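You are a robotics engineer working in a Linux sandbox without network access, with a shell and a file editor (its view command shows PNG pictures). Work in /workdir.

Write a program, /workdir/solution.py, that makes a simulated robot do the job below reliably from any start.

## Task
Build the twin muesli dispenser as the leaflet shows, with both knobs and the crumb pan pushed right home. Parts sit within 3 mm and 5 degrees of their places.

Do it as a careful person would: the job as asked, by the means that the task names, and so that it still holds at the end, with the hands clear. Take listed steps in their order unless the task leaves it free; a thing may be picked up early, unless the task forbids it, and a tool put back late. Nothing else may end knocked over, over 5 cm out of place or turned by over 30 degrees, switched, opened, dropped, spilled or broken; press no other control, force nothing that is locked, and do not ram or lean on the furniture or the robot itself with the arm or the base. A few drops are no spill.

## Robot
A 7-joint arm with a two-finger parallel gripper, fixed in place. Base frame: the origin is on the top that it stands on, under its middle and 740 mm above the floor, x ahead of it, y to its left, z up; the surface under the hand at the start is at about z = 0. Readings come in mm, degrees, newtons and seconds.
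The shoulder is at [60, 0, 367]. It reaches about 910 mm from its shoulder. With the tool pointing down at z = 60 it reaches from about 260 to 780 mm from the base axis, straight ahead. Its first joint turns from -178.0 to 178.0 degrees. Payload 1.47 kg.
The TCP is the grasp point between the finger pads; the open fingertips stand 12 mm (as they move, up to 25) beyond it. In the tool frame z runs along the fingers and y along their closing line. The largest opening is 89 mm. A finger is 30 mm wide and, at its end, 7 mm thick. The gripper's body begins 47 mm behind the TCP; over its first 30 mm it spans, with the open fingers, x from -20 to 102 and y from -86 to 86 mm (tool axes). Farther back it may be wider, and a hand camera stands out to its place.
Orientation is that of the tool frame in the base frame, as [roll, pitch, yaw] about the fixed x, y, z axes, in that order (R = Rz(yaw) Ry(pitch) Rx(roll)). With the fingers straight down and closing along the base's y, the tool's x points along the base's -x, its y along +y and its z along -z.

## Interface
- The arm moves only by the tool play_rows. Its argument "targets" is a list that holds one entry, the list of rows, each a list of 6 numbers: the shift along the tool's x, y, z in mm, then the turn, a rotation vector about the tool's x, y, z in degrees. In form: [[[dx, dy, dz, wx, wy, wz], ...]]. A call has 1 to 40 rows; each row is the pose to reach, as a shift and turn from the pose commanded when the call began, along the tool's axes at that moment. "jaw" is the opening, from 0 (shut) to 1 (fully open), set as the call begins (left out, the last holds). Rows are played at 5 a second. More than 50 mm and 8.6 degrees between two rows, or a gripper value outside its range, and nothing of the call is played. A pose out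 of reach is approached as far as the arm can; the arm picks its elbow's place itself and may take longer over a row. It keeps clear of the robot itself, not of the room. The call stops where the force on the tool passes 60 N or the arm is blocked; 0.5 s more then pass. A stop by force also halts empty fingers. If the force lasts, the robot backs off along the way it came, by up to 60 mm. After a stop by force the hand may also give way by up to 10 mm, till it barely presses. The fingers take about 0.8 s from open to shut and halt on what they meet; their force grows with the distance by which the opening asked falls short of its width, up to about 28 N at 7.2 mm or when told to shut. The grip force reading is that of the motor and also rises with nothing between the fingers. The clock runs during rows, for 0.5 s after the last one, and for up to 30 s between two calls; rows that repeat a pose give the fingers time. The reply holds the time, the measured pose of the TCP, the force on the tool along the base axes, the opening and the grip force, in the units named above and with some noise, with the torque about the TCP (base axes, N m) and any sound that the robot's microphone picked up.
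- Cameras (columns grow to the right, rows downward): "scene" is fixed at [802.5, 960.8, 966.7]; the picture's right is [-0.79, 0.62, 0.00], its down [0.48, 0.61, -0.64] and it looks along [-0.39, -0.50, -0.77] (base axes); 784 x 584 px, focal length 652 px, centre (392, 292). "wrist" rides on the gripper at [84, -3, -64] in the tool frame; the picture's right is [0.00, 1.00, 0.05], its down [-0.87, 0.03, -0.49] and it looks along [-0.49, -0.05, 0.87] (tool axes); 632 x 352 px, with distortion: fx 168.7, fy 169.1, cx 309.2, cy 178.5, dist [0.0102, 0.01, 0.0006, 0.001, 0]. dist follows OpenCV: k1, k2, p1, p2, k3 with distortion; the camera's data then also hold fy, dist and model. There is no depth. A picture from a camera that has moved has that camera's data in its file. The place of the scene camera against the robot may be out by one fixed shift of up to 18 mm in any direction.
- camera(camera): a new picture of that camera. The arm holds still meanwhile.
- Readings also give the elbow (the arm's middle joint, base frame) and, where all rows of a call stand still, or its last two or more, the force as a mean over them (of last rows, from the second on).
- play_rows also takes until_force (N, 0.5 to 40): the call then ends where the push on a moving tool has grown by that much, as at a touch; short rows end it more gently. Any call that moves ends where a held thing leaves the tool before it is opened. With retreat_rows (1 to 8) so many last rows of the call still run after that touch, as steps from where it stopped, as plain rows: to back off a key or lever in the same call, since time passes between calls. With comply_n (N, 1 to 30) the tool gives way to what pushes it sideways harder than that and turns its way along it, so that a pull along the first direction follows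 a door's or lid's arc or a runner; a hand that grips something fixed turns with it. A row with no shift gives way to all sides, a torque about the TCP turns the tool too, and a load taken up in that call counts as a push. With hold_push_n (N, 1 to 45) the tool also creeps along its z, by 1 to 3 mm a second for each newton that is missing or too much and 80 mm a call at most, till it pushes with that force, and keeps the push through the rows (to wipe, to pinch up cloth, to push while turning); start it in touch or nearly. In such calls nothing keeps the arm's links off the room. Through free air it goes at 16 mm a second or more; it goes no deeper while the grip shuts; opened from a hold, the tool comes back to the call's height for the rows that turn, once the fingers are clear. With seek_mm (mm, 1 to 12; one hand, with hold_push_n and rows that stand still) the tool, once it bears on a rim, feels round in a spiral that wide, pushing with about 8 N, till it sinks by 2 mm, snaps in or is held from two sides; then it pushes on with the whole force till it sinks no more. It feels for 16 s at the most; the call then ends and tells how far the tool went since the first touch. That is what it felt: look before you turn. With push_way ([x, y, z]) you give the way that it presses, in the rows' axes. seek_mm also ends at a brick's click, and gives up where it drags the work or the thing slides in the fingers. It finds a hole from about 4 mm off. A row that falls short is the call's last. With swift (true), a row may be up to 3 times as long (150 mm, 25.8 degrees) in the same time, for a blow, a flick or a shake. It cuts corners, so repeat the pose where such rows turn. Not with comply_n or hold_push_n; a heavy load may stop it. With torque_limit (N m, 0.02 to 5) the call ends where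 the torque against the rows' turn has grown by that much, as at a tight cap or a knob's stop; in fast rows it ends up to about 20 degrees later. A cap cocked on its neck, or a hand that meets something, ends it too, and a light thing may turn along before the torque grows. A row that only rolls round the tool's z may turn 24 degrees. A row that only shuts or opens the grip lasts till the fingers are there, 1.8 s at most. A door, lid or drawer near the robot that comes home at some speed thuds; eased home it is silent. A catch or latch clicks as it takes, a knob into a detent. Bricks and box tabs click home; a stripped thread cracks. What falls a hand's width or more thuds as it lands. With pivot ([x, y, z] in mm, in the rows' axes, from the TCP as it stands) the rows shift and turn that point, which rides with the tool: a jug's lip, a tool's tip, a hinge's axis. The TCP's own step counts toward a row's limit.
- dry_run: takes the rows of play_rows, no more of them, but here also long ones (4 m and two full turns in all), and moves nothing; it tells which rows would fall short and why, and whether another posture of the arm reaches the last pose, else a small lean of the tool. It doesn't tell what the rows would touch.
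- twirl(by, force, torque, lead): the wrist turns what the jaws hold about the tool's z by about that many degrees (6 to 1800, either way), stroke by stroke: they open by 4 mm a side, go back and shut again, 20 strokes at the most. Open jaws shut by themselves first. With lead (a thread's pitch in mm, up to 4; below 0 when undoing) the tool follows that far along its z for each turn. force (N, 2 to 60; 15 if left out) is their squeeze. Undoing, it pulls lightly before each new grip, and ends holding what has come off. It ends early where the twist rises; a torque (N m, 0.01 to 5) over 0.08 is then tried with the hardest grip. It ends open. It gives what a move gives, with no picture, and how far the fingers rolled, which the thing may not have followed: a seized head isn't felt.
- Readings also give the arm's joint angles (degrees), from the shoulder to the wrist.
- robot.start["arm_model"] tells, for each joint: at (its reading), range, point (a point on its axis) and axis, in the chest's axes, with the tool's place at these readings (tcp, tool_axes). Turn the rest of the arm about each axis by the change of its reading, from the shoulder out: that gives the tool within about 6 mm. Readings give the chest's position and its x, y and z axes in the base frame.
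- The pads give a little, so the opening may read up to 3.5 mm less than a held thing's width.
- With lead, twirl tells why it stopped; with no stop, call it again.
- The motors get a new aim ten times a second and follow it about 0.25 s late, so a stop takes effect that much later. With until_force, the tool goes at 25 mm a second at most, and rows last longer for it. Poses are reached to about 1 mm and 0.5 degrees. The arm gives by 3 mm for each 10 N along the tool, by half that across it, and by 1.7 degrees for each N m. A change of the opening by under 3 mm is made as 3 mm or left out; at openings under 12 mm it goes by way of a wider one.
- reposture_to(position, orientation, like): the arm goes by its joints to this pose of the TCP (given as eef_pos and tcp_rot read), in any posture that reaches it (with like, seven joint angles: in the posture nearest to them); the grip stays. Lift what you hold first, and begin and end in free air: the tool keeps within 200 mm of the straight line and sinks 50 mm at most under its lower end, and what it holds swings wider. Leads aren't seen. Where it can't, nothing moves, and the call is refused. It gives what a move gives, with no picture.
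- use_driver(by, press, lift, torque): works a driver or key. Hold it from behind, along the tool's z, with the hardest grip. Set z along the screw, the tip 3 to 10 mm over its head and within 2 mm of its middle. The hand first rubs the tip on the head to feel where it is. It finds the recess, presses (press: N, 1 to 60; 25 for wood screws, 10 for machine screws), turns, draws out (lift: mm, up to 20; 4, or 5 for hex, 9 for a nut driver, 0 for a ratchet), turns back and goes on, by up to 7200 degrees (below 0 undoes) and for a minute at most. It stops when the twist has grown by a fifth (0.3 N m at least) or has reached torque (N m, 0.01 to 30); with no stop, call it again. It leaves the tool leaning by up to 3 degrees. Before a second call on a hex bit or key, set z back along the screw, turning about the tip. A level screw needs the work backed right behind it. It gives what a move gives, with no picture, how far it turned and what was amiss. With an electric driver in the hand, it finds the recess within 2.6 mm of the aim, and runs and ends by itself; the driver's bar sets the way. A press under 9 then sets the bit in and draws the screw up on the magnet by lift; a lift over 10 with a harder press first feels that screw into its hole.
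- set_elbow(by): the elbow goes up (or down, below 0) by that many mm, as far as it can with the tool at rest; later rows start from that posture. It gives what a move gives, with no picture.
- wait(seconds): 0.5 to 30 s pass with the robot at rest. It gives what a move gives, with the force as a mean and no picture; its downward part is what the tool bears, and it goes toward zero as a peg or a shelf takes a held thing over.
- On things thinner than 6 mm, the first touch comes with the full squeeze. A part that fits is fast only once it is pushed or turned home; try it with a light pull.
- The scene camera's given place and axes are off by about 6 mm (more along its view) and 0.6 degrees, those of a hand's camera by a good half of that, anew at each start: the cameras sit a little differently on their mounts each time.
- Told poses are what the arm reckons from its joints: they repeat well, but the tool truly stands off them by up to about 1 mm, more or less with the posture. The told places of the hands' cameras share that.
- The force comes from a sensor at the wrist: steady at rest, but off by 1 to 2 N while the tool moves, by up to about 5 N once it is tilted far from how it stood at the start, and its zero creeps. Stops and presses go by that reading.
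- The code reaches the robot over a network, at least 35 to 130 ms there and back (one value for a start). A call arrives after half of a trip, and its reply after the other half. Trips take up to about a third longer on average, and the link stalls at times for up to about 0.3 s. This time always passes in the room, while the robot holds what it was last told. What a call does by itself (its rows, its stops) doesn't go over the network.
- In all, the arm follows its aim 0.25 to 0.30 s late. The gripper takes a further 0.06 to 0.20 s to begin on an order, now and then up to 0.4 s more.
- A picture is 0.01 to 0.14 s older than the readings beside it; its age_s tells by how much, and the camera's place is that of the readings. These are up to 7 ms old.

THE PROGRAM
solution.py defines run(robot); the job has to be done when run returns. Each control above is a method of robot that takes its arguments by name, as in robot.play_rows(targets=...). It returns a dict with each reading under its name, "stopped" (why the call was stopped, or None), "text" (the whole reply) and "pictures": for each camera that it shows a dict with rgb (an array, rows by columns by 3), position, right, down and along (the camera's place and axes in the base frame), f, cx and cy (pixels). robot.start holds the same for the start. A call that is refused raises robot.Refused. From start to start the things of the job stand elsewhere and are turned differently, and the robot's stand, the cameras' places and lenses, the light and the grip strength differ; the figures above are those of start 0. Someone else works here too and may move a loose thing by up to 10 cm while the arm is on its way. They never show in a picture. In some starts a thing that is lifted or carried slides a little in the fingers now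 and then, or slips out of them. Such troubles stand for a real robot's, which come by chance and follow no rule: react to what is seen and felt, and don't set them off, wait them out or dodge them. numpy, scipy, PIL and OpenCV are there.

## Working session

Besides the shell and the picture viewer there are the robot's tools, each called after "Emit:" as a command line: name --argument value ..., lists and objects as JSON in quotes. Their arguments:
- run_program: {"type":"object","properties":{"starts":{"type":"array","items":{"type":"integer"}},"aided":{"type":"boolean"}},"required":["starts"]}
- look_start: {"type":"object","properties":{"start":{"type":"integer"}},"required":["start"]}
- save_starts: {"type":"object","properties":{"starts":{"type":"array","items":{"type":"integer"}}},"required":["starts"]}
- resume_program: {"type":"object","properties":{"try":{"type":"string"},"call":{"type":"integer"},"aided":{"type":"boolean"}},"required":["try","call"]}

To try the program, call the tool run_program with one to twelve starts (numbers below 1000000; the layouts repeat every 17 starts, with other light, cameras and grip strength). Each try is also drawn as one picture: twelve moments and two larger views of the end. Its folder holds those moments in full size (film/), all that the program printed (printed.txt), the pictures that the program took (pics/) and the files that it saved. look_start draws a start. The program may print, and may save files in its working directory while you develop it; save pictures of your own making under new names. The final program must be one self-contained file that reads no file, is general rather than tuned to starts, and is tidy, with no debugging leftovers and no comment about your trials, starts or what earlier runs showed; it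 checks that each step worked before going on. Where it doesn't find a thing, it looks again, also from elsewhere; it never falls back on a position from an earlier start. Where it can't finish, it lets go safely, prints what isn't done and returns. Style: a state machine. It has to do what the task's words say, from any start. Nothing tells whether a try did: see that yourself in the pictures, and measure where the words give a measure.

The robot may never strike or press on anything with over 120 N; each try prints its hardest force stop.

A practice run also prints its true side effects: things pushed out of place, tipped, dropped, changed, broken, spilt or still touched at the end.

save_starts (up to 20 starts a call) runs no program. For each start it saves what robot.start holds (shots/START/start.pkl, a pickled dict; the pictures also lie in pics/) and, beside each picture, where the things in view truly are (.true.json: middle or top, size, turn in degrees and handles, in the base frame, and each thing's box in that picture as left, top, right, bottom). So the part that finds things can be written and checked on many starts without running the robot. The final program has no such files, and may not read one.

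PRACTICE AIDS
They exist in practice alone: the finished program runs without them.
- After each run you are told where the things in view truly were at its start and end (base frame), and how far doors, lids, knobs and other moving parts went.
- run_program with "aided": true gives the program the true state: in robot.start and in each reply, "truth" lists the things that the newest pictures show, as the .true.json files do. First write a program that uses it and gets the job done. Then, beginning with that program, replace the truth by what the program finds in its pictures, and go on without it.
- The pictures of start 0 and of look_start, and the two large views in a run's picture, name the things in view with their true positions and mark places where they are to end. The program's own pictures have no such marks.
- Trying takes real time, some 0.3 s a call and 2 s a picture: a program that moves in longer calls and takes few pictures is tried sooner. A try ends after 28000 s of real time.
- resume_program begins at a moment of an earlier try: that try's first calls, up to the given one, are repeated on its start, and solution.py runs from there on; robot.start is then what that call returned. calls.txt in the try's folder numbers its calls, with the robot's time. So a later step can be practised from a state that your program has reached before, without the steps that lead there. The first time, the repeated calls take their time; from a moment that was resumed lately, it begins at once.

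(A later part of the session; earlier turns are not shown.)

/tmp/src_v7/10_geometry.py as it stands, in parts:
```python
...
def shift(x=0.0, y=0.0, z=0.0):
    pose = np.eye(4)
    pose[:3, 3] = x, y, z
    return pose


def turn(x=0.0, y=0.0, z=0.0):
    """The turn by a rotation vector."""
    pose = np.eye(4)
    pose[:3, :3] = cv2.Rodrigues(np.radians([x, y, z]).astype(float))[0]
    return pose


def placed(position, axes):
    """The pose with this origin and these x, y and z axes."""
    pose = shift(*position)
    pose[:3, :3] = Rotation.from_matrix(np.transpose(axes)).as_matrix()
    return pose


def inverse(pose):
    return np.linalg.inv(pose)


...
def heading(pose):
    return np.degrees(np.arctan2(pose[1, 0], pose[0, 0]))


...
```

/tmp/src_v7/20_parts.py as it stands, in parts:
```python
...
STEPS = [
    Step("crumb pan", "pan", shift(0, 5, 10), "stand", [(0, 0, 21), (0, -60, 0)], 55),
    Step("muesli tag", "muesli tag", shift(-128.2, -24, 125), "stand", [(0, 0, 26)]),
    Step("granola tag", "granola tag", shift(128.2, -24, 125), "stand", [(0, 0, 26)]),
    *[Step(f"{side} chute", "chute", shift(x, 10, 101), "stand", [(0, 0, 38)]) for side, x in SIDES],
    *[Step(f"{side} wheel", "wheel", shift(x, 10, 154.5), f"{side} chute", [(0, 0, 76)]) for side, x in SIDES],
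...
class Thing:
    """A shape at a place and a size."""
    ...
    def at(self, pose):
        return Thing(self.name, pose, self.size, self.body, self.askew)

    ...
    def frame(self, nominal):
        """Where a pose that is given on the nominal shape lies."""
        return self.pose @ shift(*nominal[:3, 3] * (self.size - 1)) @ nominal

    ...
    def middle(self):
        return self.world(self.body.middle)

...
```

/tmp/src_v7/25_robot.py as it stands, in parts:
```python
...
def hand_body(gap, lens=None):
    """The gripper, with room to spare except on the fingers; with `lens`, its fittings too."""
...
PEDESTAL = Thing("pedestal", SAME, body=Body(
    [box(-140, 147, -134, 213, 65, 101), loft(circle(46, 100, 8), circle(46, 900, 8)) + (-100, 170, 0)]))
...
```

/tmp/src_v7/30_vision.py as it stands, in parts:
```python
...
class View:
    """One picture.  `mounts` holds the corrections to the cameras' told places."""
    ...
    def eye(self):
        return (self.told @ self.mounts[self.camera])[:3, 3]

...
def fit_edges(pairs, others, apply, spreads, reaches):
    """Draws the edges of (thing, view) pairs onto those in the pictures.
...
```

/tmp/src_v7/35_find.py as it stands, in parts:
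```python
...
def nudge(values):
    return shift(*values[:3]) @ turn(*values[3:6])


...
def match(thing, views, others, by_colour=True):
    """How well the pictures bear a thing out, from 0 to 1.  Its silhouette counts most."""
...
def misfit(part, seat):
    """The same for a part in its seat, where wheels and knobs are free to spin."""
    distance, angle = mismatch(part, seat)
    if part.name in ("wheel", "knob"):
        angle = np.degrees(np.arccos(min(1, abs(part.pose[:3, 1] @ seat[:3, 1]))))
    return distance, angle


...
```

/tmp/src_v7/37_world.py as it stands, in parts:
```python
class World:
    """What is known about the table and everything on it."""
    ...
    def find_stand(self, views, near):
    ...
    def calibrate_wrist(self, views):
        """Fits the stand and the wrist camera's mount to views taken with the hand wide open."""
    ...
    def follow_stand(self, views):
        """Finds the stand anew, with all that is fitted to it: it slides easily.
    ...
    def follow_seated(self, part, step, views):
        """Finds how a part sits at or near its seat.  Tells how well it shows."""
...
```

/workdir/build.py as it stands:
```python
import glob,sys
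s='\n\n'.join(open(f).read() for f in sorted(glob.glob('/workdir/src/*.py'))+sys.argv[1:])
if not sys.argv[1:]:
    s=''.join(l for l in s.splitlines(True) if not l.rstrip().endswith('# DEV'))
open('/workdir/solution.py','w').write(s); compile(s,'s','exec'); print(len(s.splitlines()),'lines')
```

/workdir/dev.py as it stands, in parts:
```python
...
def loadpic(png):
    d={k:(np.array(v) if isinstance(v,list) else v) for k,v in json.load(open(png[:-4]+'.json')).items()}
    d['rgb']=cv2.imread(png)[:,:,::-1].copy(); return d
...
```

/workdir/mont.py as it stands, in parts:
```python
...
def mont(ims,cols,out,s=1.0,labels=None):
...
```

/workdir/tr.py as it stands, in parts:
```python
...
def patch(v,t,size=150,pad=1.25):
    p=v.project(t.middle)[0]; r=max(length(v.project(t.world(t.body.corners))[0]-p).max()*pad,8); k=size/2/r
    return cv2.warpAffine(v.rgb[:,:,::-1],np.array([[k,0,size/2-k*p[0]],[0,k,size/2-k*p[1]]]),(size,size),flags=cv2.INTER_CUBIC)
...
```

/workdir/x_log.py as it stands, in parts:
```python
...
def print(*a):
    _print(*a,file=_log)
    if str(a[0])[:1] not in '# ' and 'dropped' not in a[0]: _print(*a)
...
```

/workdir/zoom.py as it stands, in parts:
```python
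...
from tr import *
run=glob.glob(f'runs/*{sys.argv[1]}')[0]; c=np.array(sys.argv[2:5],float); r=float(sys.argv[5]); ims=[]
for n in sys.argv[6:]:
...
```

Emit:
run_program --starts '[171,169]' --aided true

```text
start 171: the program ran to its end; ended at 482 s after 307 calls; force stops 0; side effects: none; picture: runs/076_start171/film.png
truly, at the start (base frame, mm): crumb pan middle [521.0, 262.0, 10.0], turned 84.0 degrees; muesli tag middle [511.0, 504.0, 21.0], turned 98.0 degrees; chute middle [145.0, 339.0, 39.0], turned 88.0 degrees; paddle wheel middle [396.0, 54.0, 13.0], turned 83.0 degrees; portion knob middle [474.0, 2.0, 14.0], turned 95.0 degrees; hopper middle [225.0, -8.0, 76.0], turned -89.0 degrees; hopper lid middle [385.0, -168.0, 9.0], turned 120.0 degrees; granola tag middle [508.0, 59.0, 21.0], turned 66.0 degrees; chute middle [256.0, 613.0, 39.0], turned 76.0 degrees; paddle wheel middle [418.0, 533.0, 13.0], turned 81.0 degrees; portion knob middle [506.0, 421.0, 14.0], turned 99.0 degrees; hopper middle [371.0, 763.0, 67.0], turned 2.0 degrees; hopper lid middle [542.0, 678.0, 9.0], turned 35.0 degrees; parts rest middle [504.0, 50.0, 4.0], turned 53.0 degrees; hopper holder middle [225.0, -8.0, 4.0], turned 91.0 degrees
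truly, at the end (base frame, mm): crumb pan middle [521.0, 262.0, 10.0], turned 84.0 degrees; muesli tag middle [511.0, 504.0, 21.0], turned 98.0 degrees; chute middle [145.0, 339.0, 39.0], turned 88.0 degrees; paddle wheel middle [396.0, 54.0, 13.0], turned 83.0 degrees; portion knob middle [474.0, 2.0, 14.0], turned 95.0 degrees; hopper middle [225.0, -8.0, 76.0], turned -89.0 degrees; hopper lid middle [331.0, 381.0, 331.0], turned 85.0 degrees; granola tag middle [508.0, 59.0, 21.0], turned 66.0 degrees; chute middle [332.0, 381.0, 140.0], turned 85.0 degrees; paddle wheel middle [330.0, 380.0, 147.0], turned 85.0 degrees; portion knob middle [346.0, 379.0, 147.0], turned 85.0 degrees; hopper middle [332.0, 380.0, 247.0], turned 85.0 degrees; hopper lid middle [542.0, 678.0, 9.0], turned 35.0 degrees; dispenser stand middle [336.0, 313.0, 61.0], turned 85.0 degrees; parts rest middle [504.0, 50.0, 4.0], turned 53.0 degrees; parts rest middle [512.0, 472.0, 4.0], turned 91.0 degrees
The dispenser is built.
END mem 580

start 169: the program ran to its end; ended at 509 s after 321 calls; force stops 0; side effects: none; picture: runs/076_start169/film.png
truly, at the start (base frame, mm): crumb pan middle [558.0, 70.0, 18.0], turned 51.0 degrees; muesli tag middle [485.0, -71.0, 28.0], turned -113.0 degrees; chute middle [323.0, 295.0, 47.0], turned -59.0 degrees; paddle wheel middle [211.0, 26.0, 20.0], turned 53.0 degrees; portion knob middle [443.0, -136.0, 22.0], turned 68.0 degrees; hopper middle [265.0, -254.0, 74.0], turned 132.0 degrees; hopper lid middle [319.0, -153.0, 16.0], turned -40.0 degrees; granola tag middle [733.0, 247.0, 28.0], turned -138.0 degrees; chute middle [812.0, 303.0, 47.0], turned -106.0 degrees; paddle wheel middle [601.0, 351.0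, 20.0], turned 40.0 degrees; portion knob middle [655.0, 237.0, 22.0], turned 43.0 degrees; hopper middle [668.0, 592.0, 74.0], turned 22.0 degrees; hopper lid middle [754.0, 404.0, 16.0], turned 32.0 degrees; dispenser stand middle [439.0, 190.0, 68.0], turned 52.0 degrees; parts rest middle [472.0, -96.0, 11.0], turned 56.0 degrees; hopper holder middle [174.0, -131.0, 11.0], turned 51.0 degrees
truly, at the end (base frame, mm): crumb pan middle [558.0, 70.0, 18.0], turned 51.0 degrees; muesli tag middle [485.0, -71.0, 28.0], turned -113.0 degrees; chute middle [472.0, 250.0, 148.0], turned -128.0 degrees; paddle wheel middle [211.0, 26.0, 20.0], turned 53.0 degrees; portion knob middle [484.0, 241.0, 155.0], turned 52.0 degrees; hopper middle [472.0, 250.0, 256.0], turned -128.0 degrees; hopper lid middle [472.0, 249.0, 340.0], turned 51.0 degrees; granola tag middle [733.0, 247.0, 28.0], turned -138.0 degrees; chute middle [812.0, 303.0, 47.0], turned -106.0 degrees; paddle wheel middle [471.0, 251.0, 155.0], turned 52.0 degrees; portion knob middle [655.0, 237.0, 22.0], turned 43.0 degrees; hopper middle [668.0, 592.0, 74.0], turned 22.0 degrees; hopper lid middle [754.0, 404.0, 16.0], turned 32.0 degrees; dispenser stand middle [439.0, 190.0, 68.0], turned 52.0 degrees; parts rest middle [694.0, 253.0, 11.0], turned 49.0 degrees; parts rest middle [472.0, -96.0, 11.0], turned 56.0 degrees
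The dispenser is built.
END right lid[-1.3,-0.4,2.5;-1,0] mem 594
```

```bash
cd /workdir; for r in 076_start171 076_start169; do tail -12 runs/$r/log.txt | cut -c1-260; done; python3 build.py; awk 'length>120' solution.py | wc -l; grep -c DEV solution.py; cp solution.py solution_v8.py.txt; rm -rf /tmp/src_v8; cp -r src /tmp/src_v8; head -30 solution.py
```

```text
#260 lower>RELE  creep(1.5 Fmax 0.4,0.5,3)
#261 release>WITH  
#264 withdraw>CHEC  
#266 check>CHOO  stand[0.3,0.3,-0.1|68] seated[0.5,0.1,1.6,-0.2,0.4,0.4|79]
#266 choose>INSP  
#276 inspect>PUSH  stand[-0.4,0.2,0.1|70] seated[-0.3,-9.3,0.1,-0.1,0,-0.4|48]
#297 push>INSP  stand[0,0,0|71] creep(0.7 Fmax 0.3,2.6,0.4)
#305 inspect>INSP  stand[-0.1,0,0|69] seated[-0.4,-1.1,0.5,0.5,0.1,0|44]
#305 inspect>FINI  
The dispenser is built.
#306 finish>DONE  
END mem 580
#276 lower>RELE  creep(1.1 Fmax 0.4,0.5,2.5)
#277 release>WITH  
#280 withdraw>CHEC  
#282 check>CHOO  stand[0.2,-0.2,0.1|73] seated[-0.4,-0.5,0.9,0,0.1,-0.6|80]
#282 choose>INSP  
#292 inspect>PUSH  stand[-0.2,0.1,-0.1|69] seated[0.1,-6.2,-0.4,0.5,-15,-0.7|43]
#310 push>INSP  stand[0,0,0|69] creep(-0.3 Fmax 0.5,2.5,0.2)
#319 inspect>INSP  stand[0.2,-0.2,0|70] seated[0.8,0.8,0.3,1.1,0,-0.2|51]
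#319 inspect>FINI  
The dispenser is built.
#320 finish>DONE  
END right lid[-1.3,-0.4,2.5;-1,0] mem 594
2554 lines
0
0
"""Builds the twin muesli dispenser.

The parts are found by fitting edge models to the pictures of both cameras.
Grasps and paths are planned against those models, every part is fed into its
seat by feel, and each step is checked before the next.  The job itself is the
state machine `Job` at the end of this file.

Units: mm, degrees, newtons.  Poses are 4x4 matrices in the base frame.
"""
import contextlib
import copy
import enum
import functools
import heapq
import itertools
from collections import Counter, defaultdict, namedtuple

import cv2
import numpy as np
from scipy.optimize import linprog
from scipy.spatial import ConvexHull, cKDTree
from scipy.spatial.transform import Rotation


# --------------------------------------------------------------------------
# Poses and solids
# --------------------------------------------------------------------------

def shift(x=0.0, y=0.0, z=0.0):
    pose = np.eye(4)
```

Emit:
run_program --starts '[172,173,174,175]'

```text
start 172: the program ran to its end; ended at 1385 s after 992 calls; force stops 0; side effects: none; picture: runs/077_start172/film.png
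truly, at the start (base frame, mm): crumb pan middle [302.0, 413.0, 16.0], turned 124.0 degrees; muesli tag middle [227.0, 635.0, 26.0], turned -48.0 degrees; chute middle [236.0, 115.0, 44.0], turned 133.0 degrees; paddle wheel middle [329.0, 169.0, 18.0], turned 107.0 degrees; portion knob middle [537.0, -15.0, 20.0], turned 166.0 degrees; hopper middle [270.0, 2.0, 79.0], turned -58.0 degrees; hopper lid middle [448.0, 197.0, 15.0], turned 131.0 degrees; granola tag middle [475.0, 15.0, 26.0], turned -21.0 degrees; chute middle [22.0, 480.0, 44.0], turned -62.0 degrees; paddle wheel middle [112.0, 603.0, 18.0], turned 139.0 degrees; portion knob middle [274.0, 591.0, 20.0], turned 138.0 degrees; hopper middle [-46.0, 633.0, 70.0], turned 135.0 degrees; hopper lid middle [99.0, 753.0, 15.0], turned -86.0 degrees; dispenser stand middle [172.0, 335.0, 65.0], turned 123.0 degrees; leaflet middle [-234.0, 476.0, 135.0], turned 123.0 degrees; hopper holder middle [-107.0, 591.0, 10.0], turned -44.0 degrees
truly, at the end (base frame, mm): crumb pan middle [168.0, 333.0, 26.0], turned 123.0 degrees; muesli tag middle [258.0, 244.0, 141.0], turned -57.0 degrees; chute middle [128.0, 384.0, 141.0], turned 123.0 degrees; portion knob middle [140.0, 392.0, 148.0], turned 123.0 degrees; hopper middle [128.0, 384.0, 245.0], turned 123.0 degrees; hopper lid middle [129.0, 384.0, 326.0], turned 123.0 degrees; granola tag middle [124.0, 452.0, 141.0], turned -57.0 degrees; chute middle [198.0, 275.0, 141.0], turned 123.0 degrees; paddle wheel middle [127.0, 384.0, 148.0], turned 123.0 degrees; portion knob middle [210.0, 283.0, 148.0], turned 123.0 degrees; hopper middle [198.0, 275.0, 245.0], turned 123.0 degrees; hopper lid middle [198.0, 274.0, 326.0], turned -57.0 degrees;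 dispenser stand middle [172.0, 335.0, 65.0], turned 123.0 degrees; parts rest middle [248.0, 617.0, 10.0], turned 138.0 degrees; hopper holder middle [-107.0, 591.0, 10.0], turned -44.0 degrees
GRASP: the fingers did not close on the pan
APPROACH: the pan is not where it was
APPROACH: the muesli tag is not where it was
CARRY: the stand or the part has shifted
The dispenser is built.

start 173: the program ran to its end; ended at 1920 s after 1180 calls; force stops 0; side effects: none; picture: runs/077_start173/film.png
truly, at the start (base frame, mm): crumb pan middle [421.0, 220.0, 8.0], turned -73.0 degrees; muesli tag middle [401.0, 502.0, 19.0], turned -81.0 degrees; chute middle [201.0, -33.0, 37.0], turned 56.0 degrees; paddle wheel middle [324.0, -42.0, 11.0], turned 99.0 degrees; portion knob middle [528.0, -169.0, 12.0], turned -156.0 degrees; hopper middle [321.0, -186.0, 74.0], turned 132.0 degrees; hopper lid middle [498.0, 23.0, 7.0], turned -52.0 degrees; granola tag middle [470.0, -191.0, 19.0], turned 38.0 degrees; chute middle [71.0, 462.0, 37.0], turned -64.0 degrees; paddle wheel middle [367.0, 370.0, 11.0], turned 98.0 degrees; portion knob middle [409.0, 447.0, 12.0], turned 109.0 degrees; hopper middle [87.0, 658.0, 65.0], turned -44.0 degrees; hopper lid middle [320.0, 661.0, 7.0], turned 156.0 degrees; dispenser stand middle [252.0, 207.0, 59.0], turned 102.0 degrees; hopper holder middle [181.0, 551.0, 2.0], turned -91.0 degrees
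truly, at the end (base frame, mm): 
GRASP: stopped in row 6: the held thing left the tool; the commanded pose is now the measured one
the crumb pan does not sit right
the crumb pan does not sit right
the crumb pan does not sit right
APPROACH: the pan is not where it was
APPROACH: the hopper is gone
SEARCH: not found: hopper
SEARCH: not found: hopper
The dispenser is built.

start 174: the program ran to its end; ended at 1629 s after 1050 calls; force stops 0; side effects: none; picture: runs/077_start174/film.png
truly, at the start (base frame, mm): crumb pan middle [451.0, 376.0, 10.0], turned 75.0 degrees; muesli tag middle [495.0, 582.0, 20.0], turned 71.0 degrees; chute middle [119.0, 417.0, 38.0], turned 114.0 degrees; paddle wheel middle [217.0, 175.0, 12.0], turned 90.0 degrees; portion knob middle [443.0, 130.0, 14.0], turned 78.0 degrees; hopper middle [400.0, 36.0, 34.0], turned -73.0 degrees; hopper lid middle [344.0, -135.0, 9.0], turned 50.0 degrees; granola tag middle [477.0, 185.0, 20.0], turned 76.0 degrees; chute middle [279.0, 588.0, 38.0], turned 144.0 degrees; paddle wheel middle [365.0, 577.0, 12.0], turned 77.0 degrees; portion knob middle [468.0, 537.0, 14.0], turned 61.0 degrees; hopper middle [184.0, 693.0, 64.0], turned 178.0 degrees; hopper lid middle [490.0, 696.0, 9.0], turned 12.0 degrees; parts rest middle [453.0, 165.0, 4.0], turned 78.0 degrees; hopper holder middle [215.0, 9.0, 4.0], turned 84.0 degrees
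truly, at the end (base frame, mm): crumb pan middle [268.0, 383.0, 20.0], turned 85.0 degrees; muesli tag middle [284.0, 258.0, 133.0], turned -95.0 degrees; chute middle [258.0, 318.0, 133.0], turned 85.0 degrees; portion knob middle [272.0, 317.0, 140.0], turned 85.0 degrees; hopper middle [258.0, 318.0, 235.0], turned 85.0 degrees; hopper lid middle [258.0, 319.0, 315.0], turned 85.0 degrees; granola tag middle [306.0, 501.0, 133.0], turned 85.0 degrees; chute middle [268.0, 446.0, 133.0], turned -95.0 degrees; paddle wheel middle [266.0, 446.0, 140.0], turned 85.0 degrees; portion knob middle [282.0, 445.0, 140.0], turned 85.0 degrees; hopper middle [268.0, 447.0, 235.0], turned 85.0 degrees; hopper lid middle [267.0, 447.0, 315.0], turned 85.0 degrees; dispenser stand middle [272.0, 382.0, 58.0], turned 85.0 degrees
CARRY: the stand or the part has shifted
GRASP: the stand or the part has shifted
APPROACH: the hopper is not where it was
APPROACH: the lid is not where it was
The dispenser is built.

start 175: the program ran to its end; ended at 1201 s after 791 calls; force stops 0; side effects: none; picture: runs/077_start175/film.png
truly, at the start (base frame, mm): crumb pan middle [417.0, -303.0, 17.0], turned 35.0 degrees; muesli tag middle [281.0, -413.0, 28.0], turned 39.0 degrees; chute middle [42.0, -213.0, 46.0], turned -15.0 degrees; paddle wheel middle [114.0, -275.0, 19.0], turned 71.0 degrees; portion knob middle [231.0, -445.0, 21.0], turned 30.0 degrees; hopper middle [-38.0, -331.0, 82.0], turned -154.0 degrees; hopper lid middle [28.0, -509.0, 16.0], turned -13.0 degrees; granola tag middle [650.0, -171.0, 28.0], turned -126.0 degrees; chute middle [313.0, 5.0, 46.0], turned -119.0 degrees; paddle wheel middle [537.0, -108.0, 19.0], turned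 42.0 degrees; portion knob middle [602.0, -209.0, 21.0], turned 45.0 degrees; hopper middle [527.0, 93.0, 74.0], turned -67.0 degrees; hopper lid middle [807.0, -18.0, 16.0], turned 38.0 degrees; parts rest middle [265.0, -427.0, 11.0], turned 30.0 degrees; dispenser stand middle [318.0, -154.0, 68.0], turned 34.0 degrees
truly, at the end (base frame, mm): crumb pan middle [314.0, -150.0, 27.0], turned 34.0 degrees; muesli tag middle [224.0, -245.0, 146.0], turned 34.0 degrees; chute middle [256.0, -184.0, 147.0], turned 34.0 degrees; paddle wheel middle [367.0, -108.0, 153.0], turned -146.0 degrees; portion knob middle [264.0, -196.0, 153.0], turned 34.0 degrees; hopper middle [256.0, -184.0, 254.0], turned 34.0 degrees; hopper lid middle [368.0, -109.0, 337.0], turned -146.0 degrees; granola tag middle [436.0, -102.0, 146.0], turned -146.0 degrees; chute middle [369.0, -108.0, 147.0], turned -146.0 degrees; paddle wheel middle [255.0, -183.0, 153.0], turned 34.0 degrees; portion knob middle [376.0, -121.0, 153.0], turned 34.0 degrees; hopper middle [369.0, -108.0, 254.0], turned -146.0 degrees; hopper lid middle [255.0, -184.0, 337.0], turned 34.0 degrees; dispenser stand middle [317.0, -154.0, 68.0], turned 34.0 degrees; parts rest middle [631.0, -184.0, 11.0], turned 45.0 degrees; hopper holder middle [613.0, 12.0, 11.0], turned 64.0 degrees
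The dispenser is built.
```

```bash
cd /workdir; export OMP_NUM_THREADS=1 OPENBLAS_NUM_THREADS=1; python3 judge.py <<'E'
172: s 172 335 65 123|pan 168 333 26 123|m 258 244 141 -57|c 128 384 141 123|k 140 392 148 123|h 128 384 245 123|l 129 384 326 123|g 124 452 141 -57|c 198 275 141 123|w 127 384 148 123|k 210 283 148 123|h 198 275 245 123|l 198 274 326 -57
174: s 272 382 58 85|pan 268 383 20 85|m 284 258 133 -95|c 258 318 133 85|k 272 317 140 85|h 258 318 235 85|l 258 319 315 85|g 306 501 133 85|c 268 446 133 -95|w 266 446 140 85|k 282 445 140 85|h 268 447 235 85|l 267 447 315 85
175: s 317 -154 68 34|pan 314 -150 27 34|m 224 -245 146 34|c 256 -184 147 34|w 367 -108 153 -146|k 264 -196 153 34|h 256 -184 254 34|l 368 -109 337 -146|g 436 -102 146 -146|c 369 -108 147 -146|w 255 -183 153 34|k 376 -121 153 34|h 369 -108 254 -146|l 255 -184 337 34
E
tail -3 runs/077_start173/calls.txt; ls runs/077_start173/pics | grep png | sort -n | tail -14 | tr '\n' ' '; ls -l --time-style=full-iso runs | tail -4
```

```text
172 12 parts, scale 0.963, worst 1.7 mm, worst turn 0:
174 12 parts, scale 0.948, worst 2.1 mm, worst turn 0: w[-1.2, 1.6, 0.4]
175 13 parts, scale 0.993, worst 1.6 mm, worst turn 0:
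1178 1915.6 s camera
1179 1915.7 s camera
1180 1919.9 s play_rows
1161_wrist.png 1167_wrist.png 1168_scene.png 1170_wrist.png 1171_scene.png 1187_wrist.png 1189_wrist.png 1190_scene.png 1195_wrist.png 1198_wrist.png 1199_scene.png 1202_wrist.png 1206_wrist.png 1207_scene.png drwxr-xr-x 4 agent agent 4096 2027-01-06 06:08:57.668336153 +0000 077_start172
drwxr-xr-x 4 agent agent 4096 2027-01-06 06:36:56.612406968 +0000 077_start173
drwxr-xr-x 4 agent agent 4096 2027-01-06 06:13:12.448346899 +0000 077_start174
drwxr-xr-x 4 agent agent 4096 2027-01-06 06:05:40.004327815 +0000 077_start175
```

View /workdir/runs/077_start173/film.png

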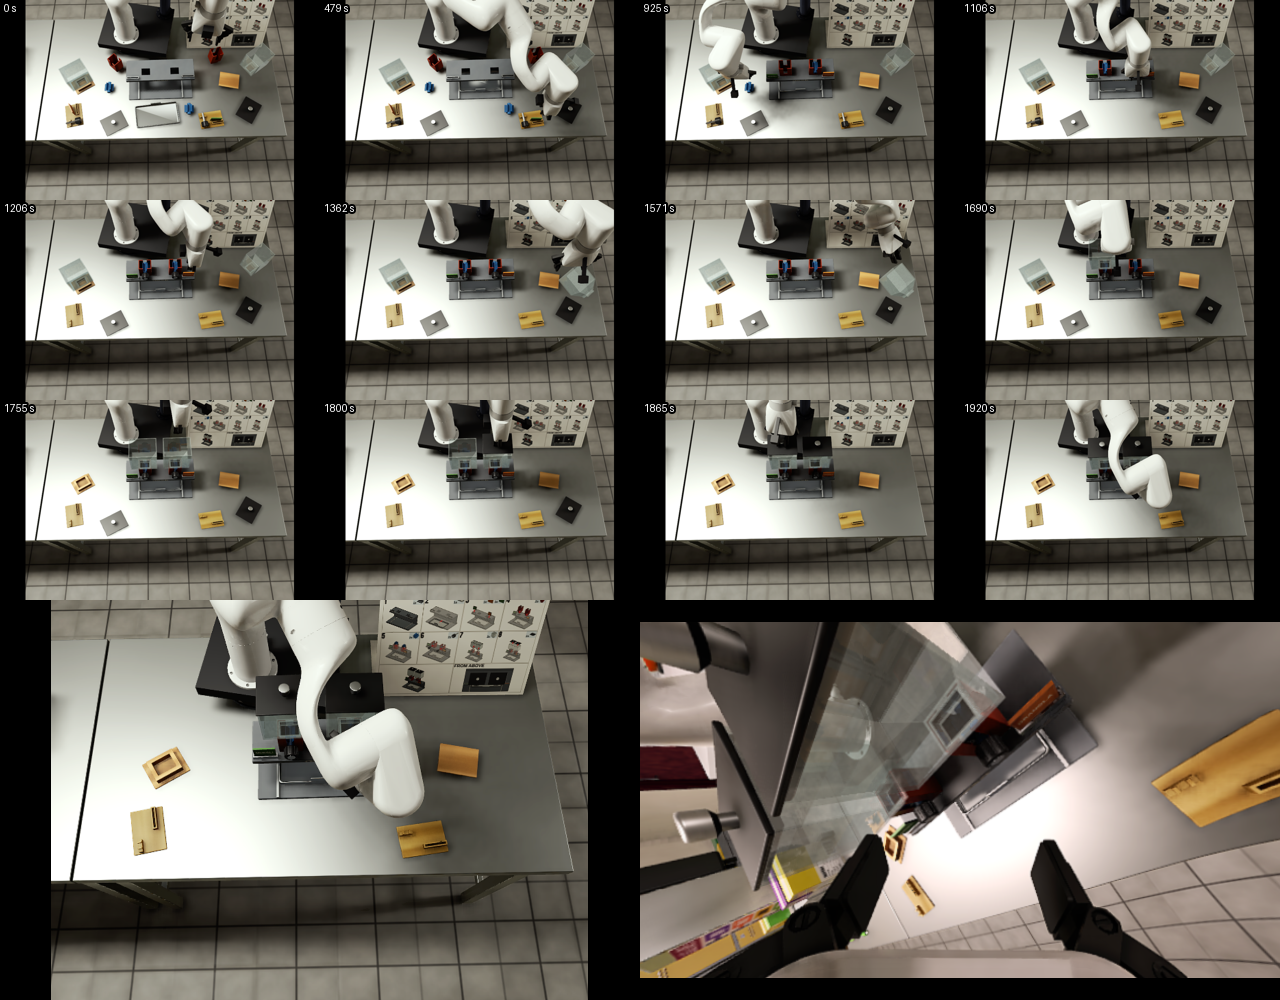

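```bash
cd /workdir; export OMP_NUM_THREADS=1 OPENBLAS_NUM_THREADS=1
cat > t_meas.py <<'E'
from tr import *
import os
run=glob.glob(f'runs/*{sys.argv[1]}')[0]; x,y,z,a=map(float,sys.argv[2:6])
F=sorted(glob.glob(f'{run}/pics/*wrist.png'),key=lambda f:int(os.path.basename(f).split('_')[0]))
M={'wrist':np.eye(4),'scene':np.eye(4)}
off=placed([84,-3,-64],[[0,1,.05],[-.87,.03,-.49],[-.49,-.05,.87]])
def view(f):
    v=View(loadpic(f),'wrist',M,[]); v.robot_parts=[Thing('hand',v.told@inverse(off),body=hand_body(89)),PEDESTAL]; return v
V=[view(f) for f in F[1:16]]
w=World(M); w.find_stand(V[:5],np.array([x,y,0])); w.calibrate_wrist(V); st=w.stand
print('stand at start',st.middle.round(1),round(heading(st.pose),1),round(st.size,3),'true',x,y,z,a)
for s in STEPS:
    p=Thing(s.part,st.frame(s.seat),st.size); w.seated[s.label]=p; w.things.append(p)
E=[view(f) for f in F[-int(sys.argv[6]):]]
print('score',round(w.follow_stand(E),2),'stand at end',st.middle.round(1),round(heading(st.pose),1))
for s in STEPS:
    p=w.seated[s.label]; seat=p.pose; sc=w.follow_seated(p,s,E)
    print(s.label,((p.middle-p.at(seat).middle)@st.pose[:3,:3]).round(1),np.round(misfit(p,seat),1),round(sc,2),end=' | '); p.pose=seat
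ims=[]
for lab in sys.argv[7].split(','):
    p=w.seated[lab]
    for v in E[-4:]:
        im=patch(v,p,360,1.1 if lab=='crumb pan' else 2); im=(255*(im/255)**0.6).astype(np.uint8); ims.append(im)
mont(ims,4,f'v/{sys.argv[1][-3:]}.png')
E
(timeout 170 python3 -u t_meas.py 077_start173 252 207 59 102 14 "crumb pan,left knob,right knob" > a.txt 2>&1 &); timeout 80 python3 -u t_meas.py 077_start172 172 335 65 123 14 "left wheel" > b.txt 2>&1; echo >> b.txt; timeout 80 python3 -u t_meas.py 077_start174 272 382 58 85 14 "left wheel" >> b.txt 2>&1; cat a.txt; echo; cat b.txt; python3 -c "
import cv2,numpy as np
cv2.imwrite('v/a.png',np.vstack([cv2.imread('v/172.png'),cv2.imread('v/174.png')]))"
```

```text
stand at start [254.  205.4  57.9] 101.6 0.984 true 252.0 207.0 59.0 102.0
score 0.34 stand at end [254.  205.4  57.9] 101.6
crumb pan [-1.3 -0.3  3.2] [3.4 0.5] 0.44 | muesli tag [0.5 0.8 0.6] [1.1 2.3] 0.35 | granola tag [0.1 0.6 2.2] [2.3 3.7] 0.36 | left chute [0.2 0.7 3.8] [3.9 1.8] 0.18 | right chute [-0.  -1.2  0.6] [1.3 1.4] 0.21 | left wheel [-0.3 -0.6  0.3] [0.7 1.5] 0.17 | right wheel [ 0.4 -1.5  1.1] [1.9 0.5] 0.22 | left knob [  2.  -10.4  -1. ] [10.6  1. ] 0.33 | right knob [-0.1 -2.6  2.5] [3.6 1.6] 0.3 | left hopper [ 0.  -0.9  0.9] [1.3 0.9] 0.24 | right hopper [-0.3 -0.6 -0.3] [0.7 0.8] 0.21 | left lid [-1.5 -0.9  0.8] [1.9 1.6] 0.29 | right lid [-1.4 -1.4 11. ] [11.2  1.1] 0.35 | 
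stand at start [174.3 331.8  71.2] 122.7 0.96 true 172.0 335.0 65.0 123.0
score 0.42 stand at end [174.3 331.8  71.2] 122.7
crumb pan [-0.7 -0.9 -0.4] [1.2 0.6] 0.54 | muesli tag [-2.9 -0.4 -1.2] [3.2 2. ] 0.35 | granola tag [ 0.1 -0.2 -0.6] [0.6 2.5] 0.35 | left chute [-0.7  0.9  1.3] [1.7 2.7] 0.24 | right chute [ 1.1  0.4 -0.2] [1.2 0.9] 0.19 | left wheel [ 0.9 -1.2  0.1] [1.5 0.7] 0.3 | right wheel [ 0.6  0.2 -1.5] [1.6 0.2] 0.29 | left knob [ 1.7 -0.8 -1. ] [2.2 1.8] 0.28 | right knob [-0.2 -5.3 -1.7] [5.6 1.2] 0.26 | left hopper [ 1.4 -1.2 -0. ] [1.9 0.2] 0.28 | right hopper [ 0.6 -0.6 -0.2] [0.8 1.2] 0.27 | left lid [ 0.8 -0.5  5.4] [5.5 2. ] 0.25 | right lid [ 0.4 -1.6  4.2] [4.6 0.5] 0.4 | 
stand at start [274.2 382.5  62.6] 84.5 0.956 true 272.0 382.0 58.0 85.0
score 0.52 stand at end [273.4 381.8  62.6] 83.9
crumb pan [ 0.4  1.1 -0.9] [1.5 1.7] 0.45 | muesli tag [-1.  -1.4  0.6] [1.8 4.8] 0.47 | granola tag [-1.1  2.3 -2.2] [3.4 2. ] 0.53 | left chute [ 1.2 -1.8 -3.1] [3.8 0.8] 0.33 | right chute [ 1.  -0.9 -2.7] [3.  1.5] 0.31 | left wheel [ 1.9  0.4 -4.4] [4.8 2. ] 0.23 | right wheel [-1.7  1.8 -2. ] [3.2 1. ] 0.19 | left knob [-0.2 -4.6 -1.2] [4.7 1.1] 0.35 | right knob [-1.7  3.7 -3.2] [5.1 2.2] 0.32 | left hopper [ 0.4 -0.7 -2.2] [2.4 0.8] 0.35 | right hopper [ 1.1 -0.4  3.9] [4.1 1.7] 0.29 | left lid [ 0.7 -0.9  0.1] [1.2 2.9] 0.32 | right lid [-1.1 -0.9 -0. ] [1.4 1.5] 0.29 | 
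```

View /workdir/v/173.png

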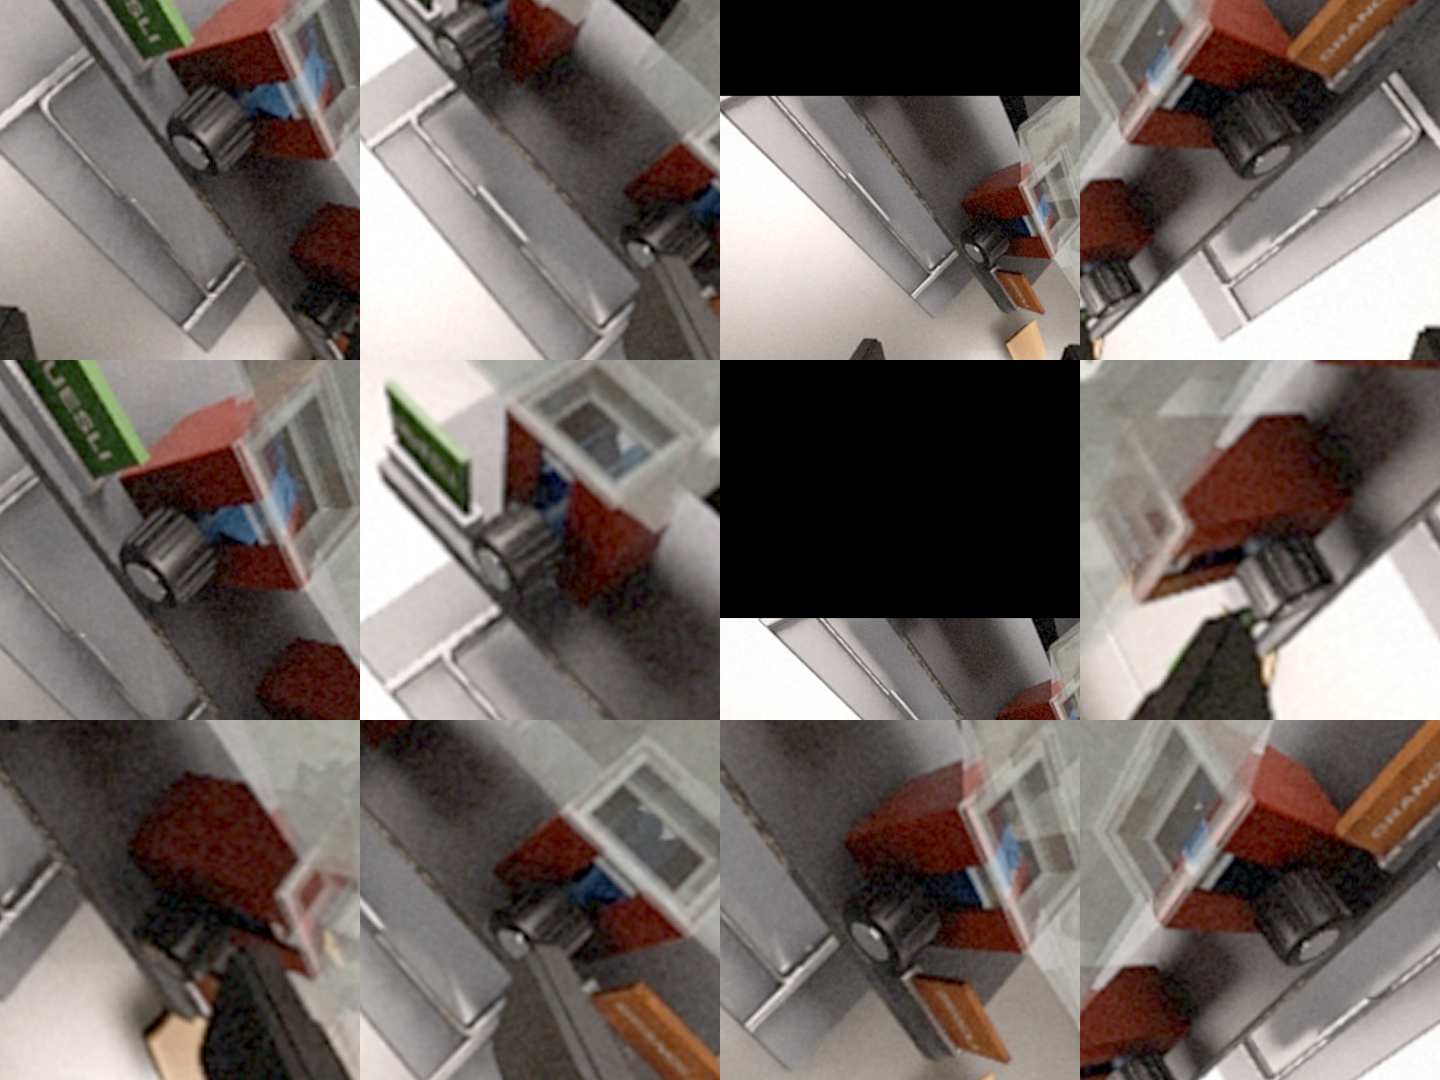

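View /workdir/v/a.png

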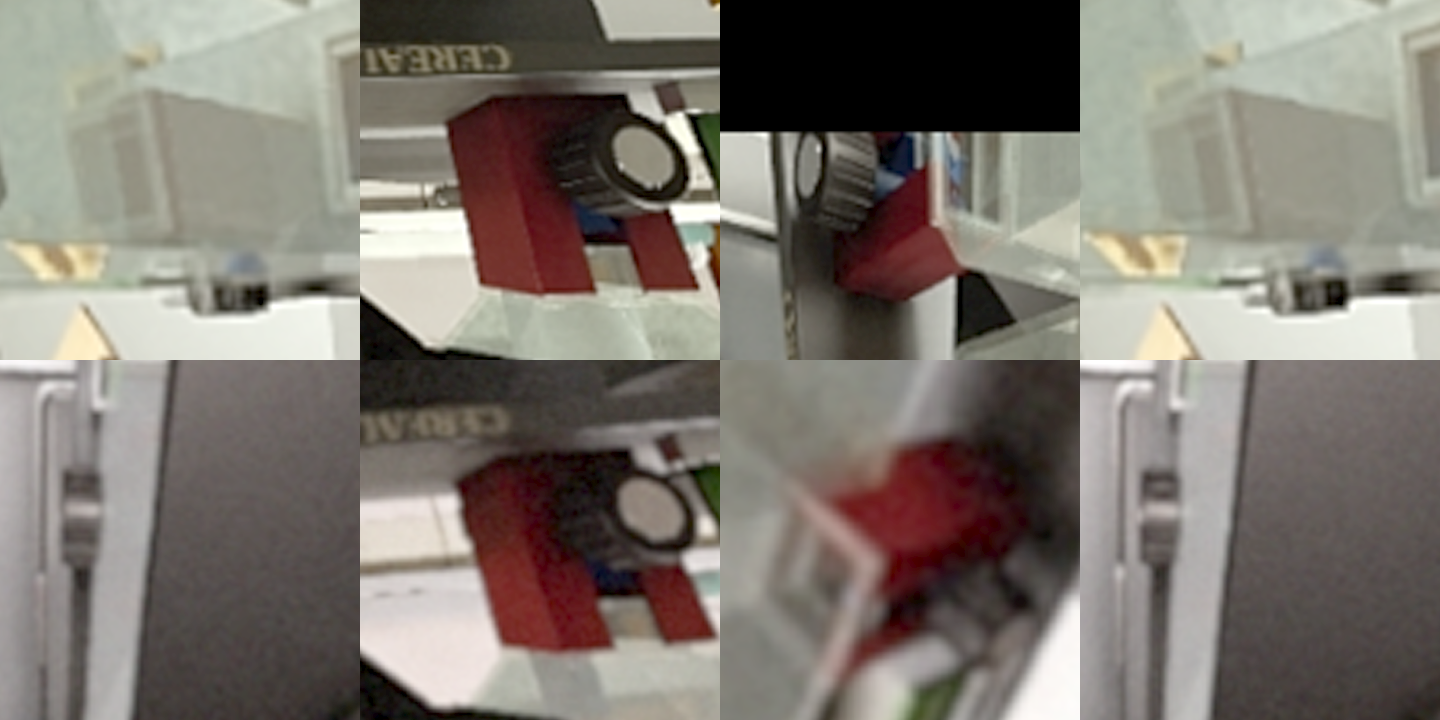

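```bash
cd /workdir; export OMP_NUM_THREADS=1 OPENBLAS_NUM_THREADS=1
cat > t_meas2.py <<'E'
from tr import *
import os
run=glob.glob(f'runs/*{sys.argv[1]}')[0]; x,y,z,a,size=map(float,sys.argv[2:7])
F=sorted(glob.glob(f'{run}/pics/*wrist.png'),key=lambda f:int(os.path.basename(f).split('_')[0]))
M={'wrist':np.eye(4),'scene':np.eye(4)}
off=placed([84,-3,-64],[[0,1,.05],[-.87,.03,-.49],[-.49,-.05,.87]])
def view(f):
    v=View(loadpic(f),'wrist',M,[]); v.robot_parts=[Thing('hand',v.told@inverse(off),body=hand_body(89)),PEDESTAL]; return v
V=[view(f) for f in F[1:16]]
w=World(M); st=w.stand=Thing('stand',shift(x,y,z-68.5*size)@turn(z=a),size); w.things=[st]
for _ in range(2):
    m,pose,s0=M['wrist'],st.pose,st.size
    def apply(v): M['wrist']=m@nudge(v); st.pose,st.size=pose@nudge(v[6:]),s0+v[12]
    fit_edges([(st,v) for v in V],w.things,apply,(4,4,6,.5,.5,.5,.3,.3,.1,0,0,.3,.01),(5,4,3,2.5,2,1.5,1.2))
print('stand',st.middle.round(1),round(heading(st.pose),1),round(st.size,3),'match',round(match(st,V,[]),2))
for s in STEPS:
    p=Thing(s.part,st.frame(s.seat),st.size); w.seated[s.label]=p; w.things.append(p)
E=[view(f) for f in F[-int(sys.argv[7]):]]
print('score',round(w.follow_stand(E),2),'at end',st.middle.round(1),round(heading(st.pose),1))
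for s in STEPS:
    p=w.seated[s.label]; seat=p.pose; sc=w.follow_seated(p,s,E)
    print(s.label,((p.middle-p.at(seat).middle)@st.pose[:3,:3]).round(1),np.round(misfit(p,seat),1),round(sc,2)); p.pose=seat
E
(timeout 100 python3 -u t_meas2.py 077_start175 318 -154 68 34 0.993 5 > b.txt 2>&1 &); timeout 100 python3 -u t_meas2.py 077_start173 252 207 59 102 0.984 5; sleep 3; cat b.txt
```

```text
stand [252.3 206.9  59.9] 101.9 0.998 match 0.75
score 0.7 at end [252.1 206.6  59.9] 101.9
crumb pan [-0.5 -0.3 -0. ] [0.6 0.8] 0.55
muesli tag [-0.  -0.4  0.1] [0.5 0.8] 0.54
granola tag [-0.7  0.3  0.1] [0.8 0.7] 0.58
left chute [-0.   0.6 -0. ] [0.6 0.2] 0.52
right chute [ 0.1  0.5 -0.6] [0.8 0.6] 0.51
left wheel [ 0.4  2.  -0.2] [2.  0.5] 0.34
right wheel [-0.1  1.2  0.8] [1.5 0.7] 0.29
left knob [ 1.2 -0.9  0.4] [1.6 0.7] 0.41
right knob [-0.1  0.3 -0.6] [0.7 0.7] 0.39
left hopper [-0.   0.6 -0.1] [0.6 0.7] 0.45
right hopper [-0.3  1.  -0. ] [1.1 0.2] 0.46
left lid [-0.8  0.6  0.6] [1.2 0.5] 0.57
right lid [ 0.8  2.  -0.7] [2.3 0.8] 0.59
stand [ 317.7 -154.4   68.1] 33.7 0.994 match 0.72
score 0.69 at end [ 317.1 -153.9   68.1] 33.8
crumb pan [-0.7  0.2 -0.9] [1.2 1.9] 0.57
muesli tag [-0.4 -1.4  0.5] [1.6 1.9] 0.49
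granola tag [ 0.3  0.6 -0.5] [0.8 0.2] 0.69
left chute [ 0.  -0.7 -0.6] [0.9 1.2] 0.44
right chute [ 0.2 -1.  -1.1] [1.6 0.7] 0.53
left wheel [-1.   2.5 18. ] [18.2  1. ] 0.21
right wheel [ 0.8 -0.7  4.1] [4.2 0.4] 0.17
left knob [-0.9 -1.2 -0.2] [1.5 2.2] 0.53
right knob [-0.3 -1.3 -1. ] [1.6 1.1] 0.5
left hopper [-0.4 -0.8 -0.2] [0.9 0.3] 0.42
right hopper [ 0.6 -1.3 -0.2] [1.5 0.4] 0.4
left lid [-1.3 -0.8  1.2] [2.  0.3] 0.69
right lid [ 0.1 -0.7  0.6] [0.9 0.7] 0.69
```

```bash
cd /workdir; cmp solution.py runs/077_start175/solution.py && echo "same as the last tried version"; python3 -c "import ast;ast.parse(open('solution.py').read());print('parses')"; awk 'length>120' solution.py | wc -l; grep -nE "DEV|truth|pickle|open\(|TODO|start [0-9]" solution.py; grep -n "print(" solution.py
```

```text
same as the last tried version
parses
0
1985:                print(f"{state.name}: {trouble}")
2490:        print(f"the {self.step.label} does not sit right")
2545:            print("Not fitted:", ", ".join(step.label for step in self.steps_left))
2547:            print("Not seen to be right home:", ", ".join(step.label for step in self.doubts))
2549:            print("The dispenser is built.")
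```

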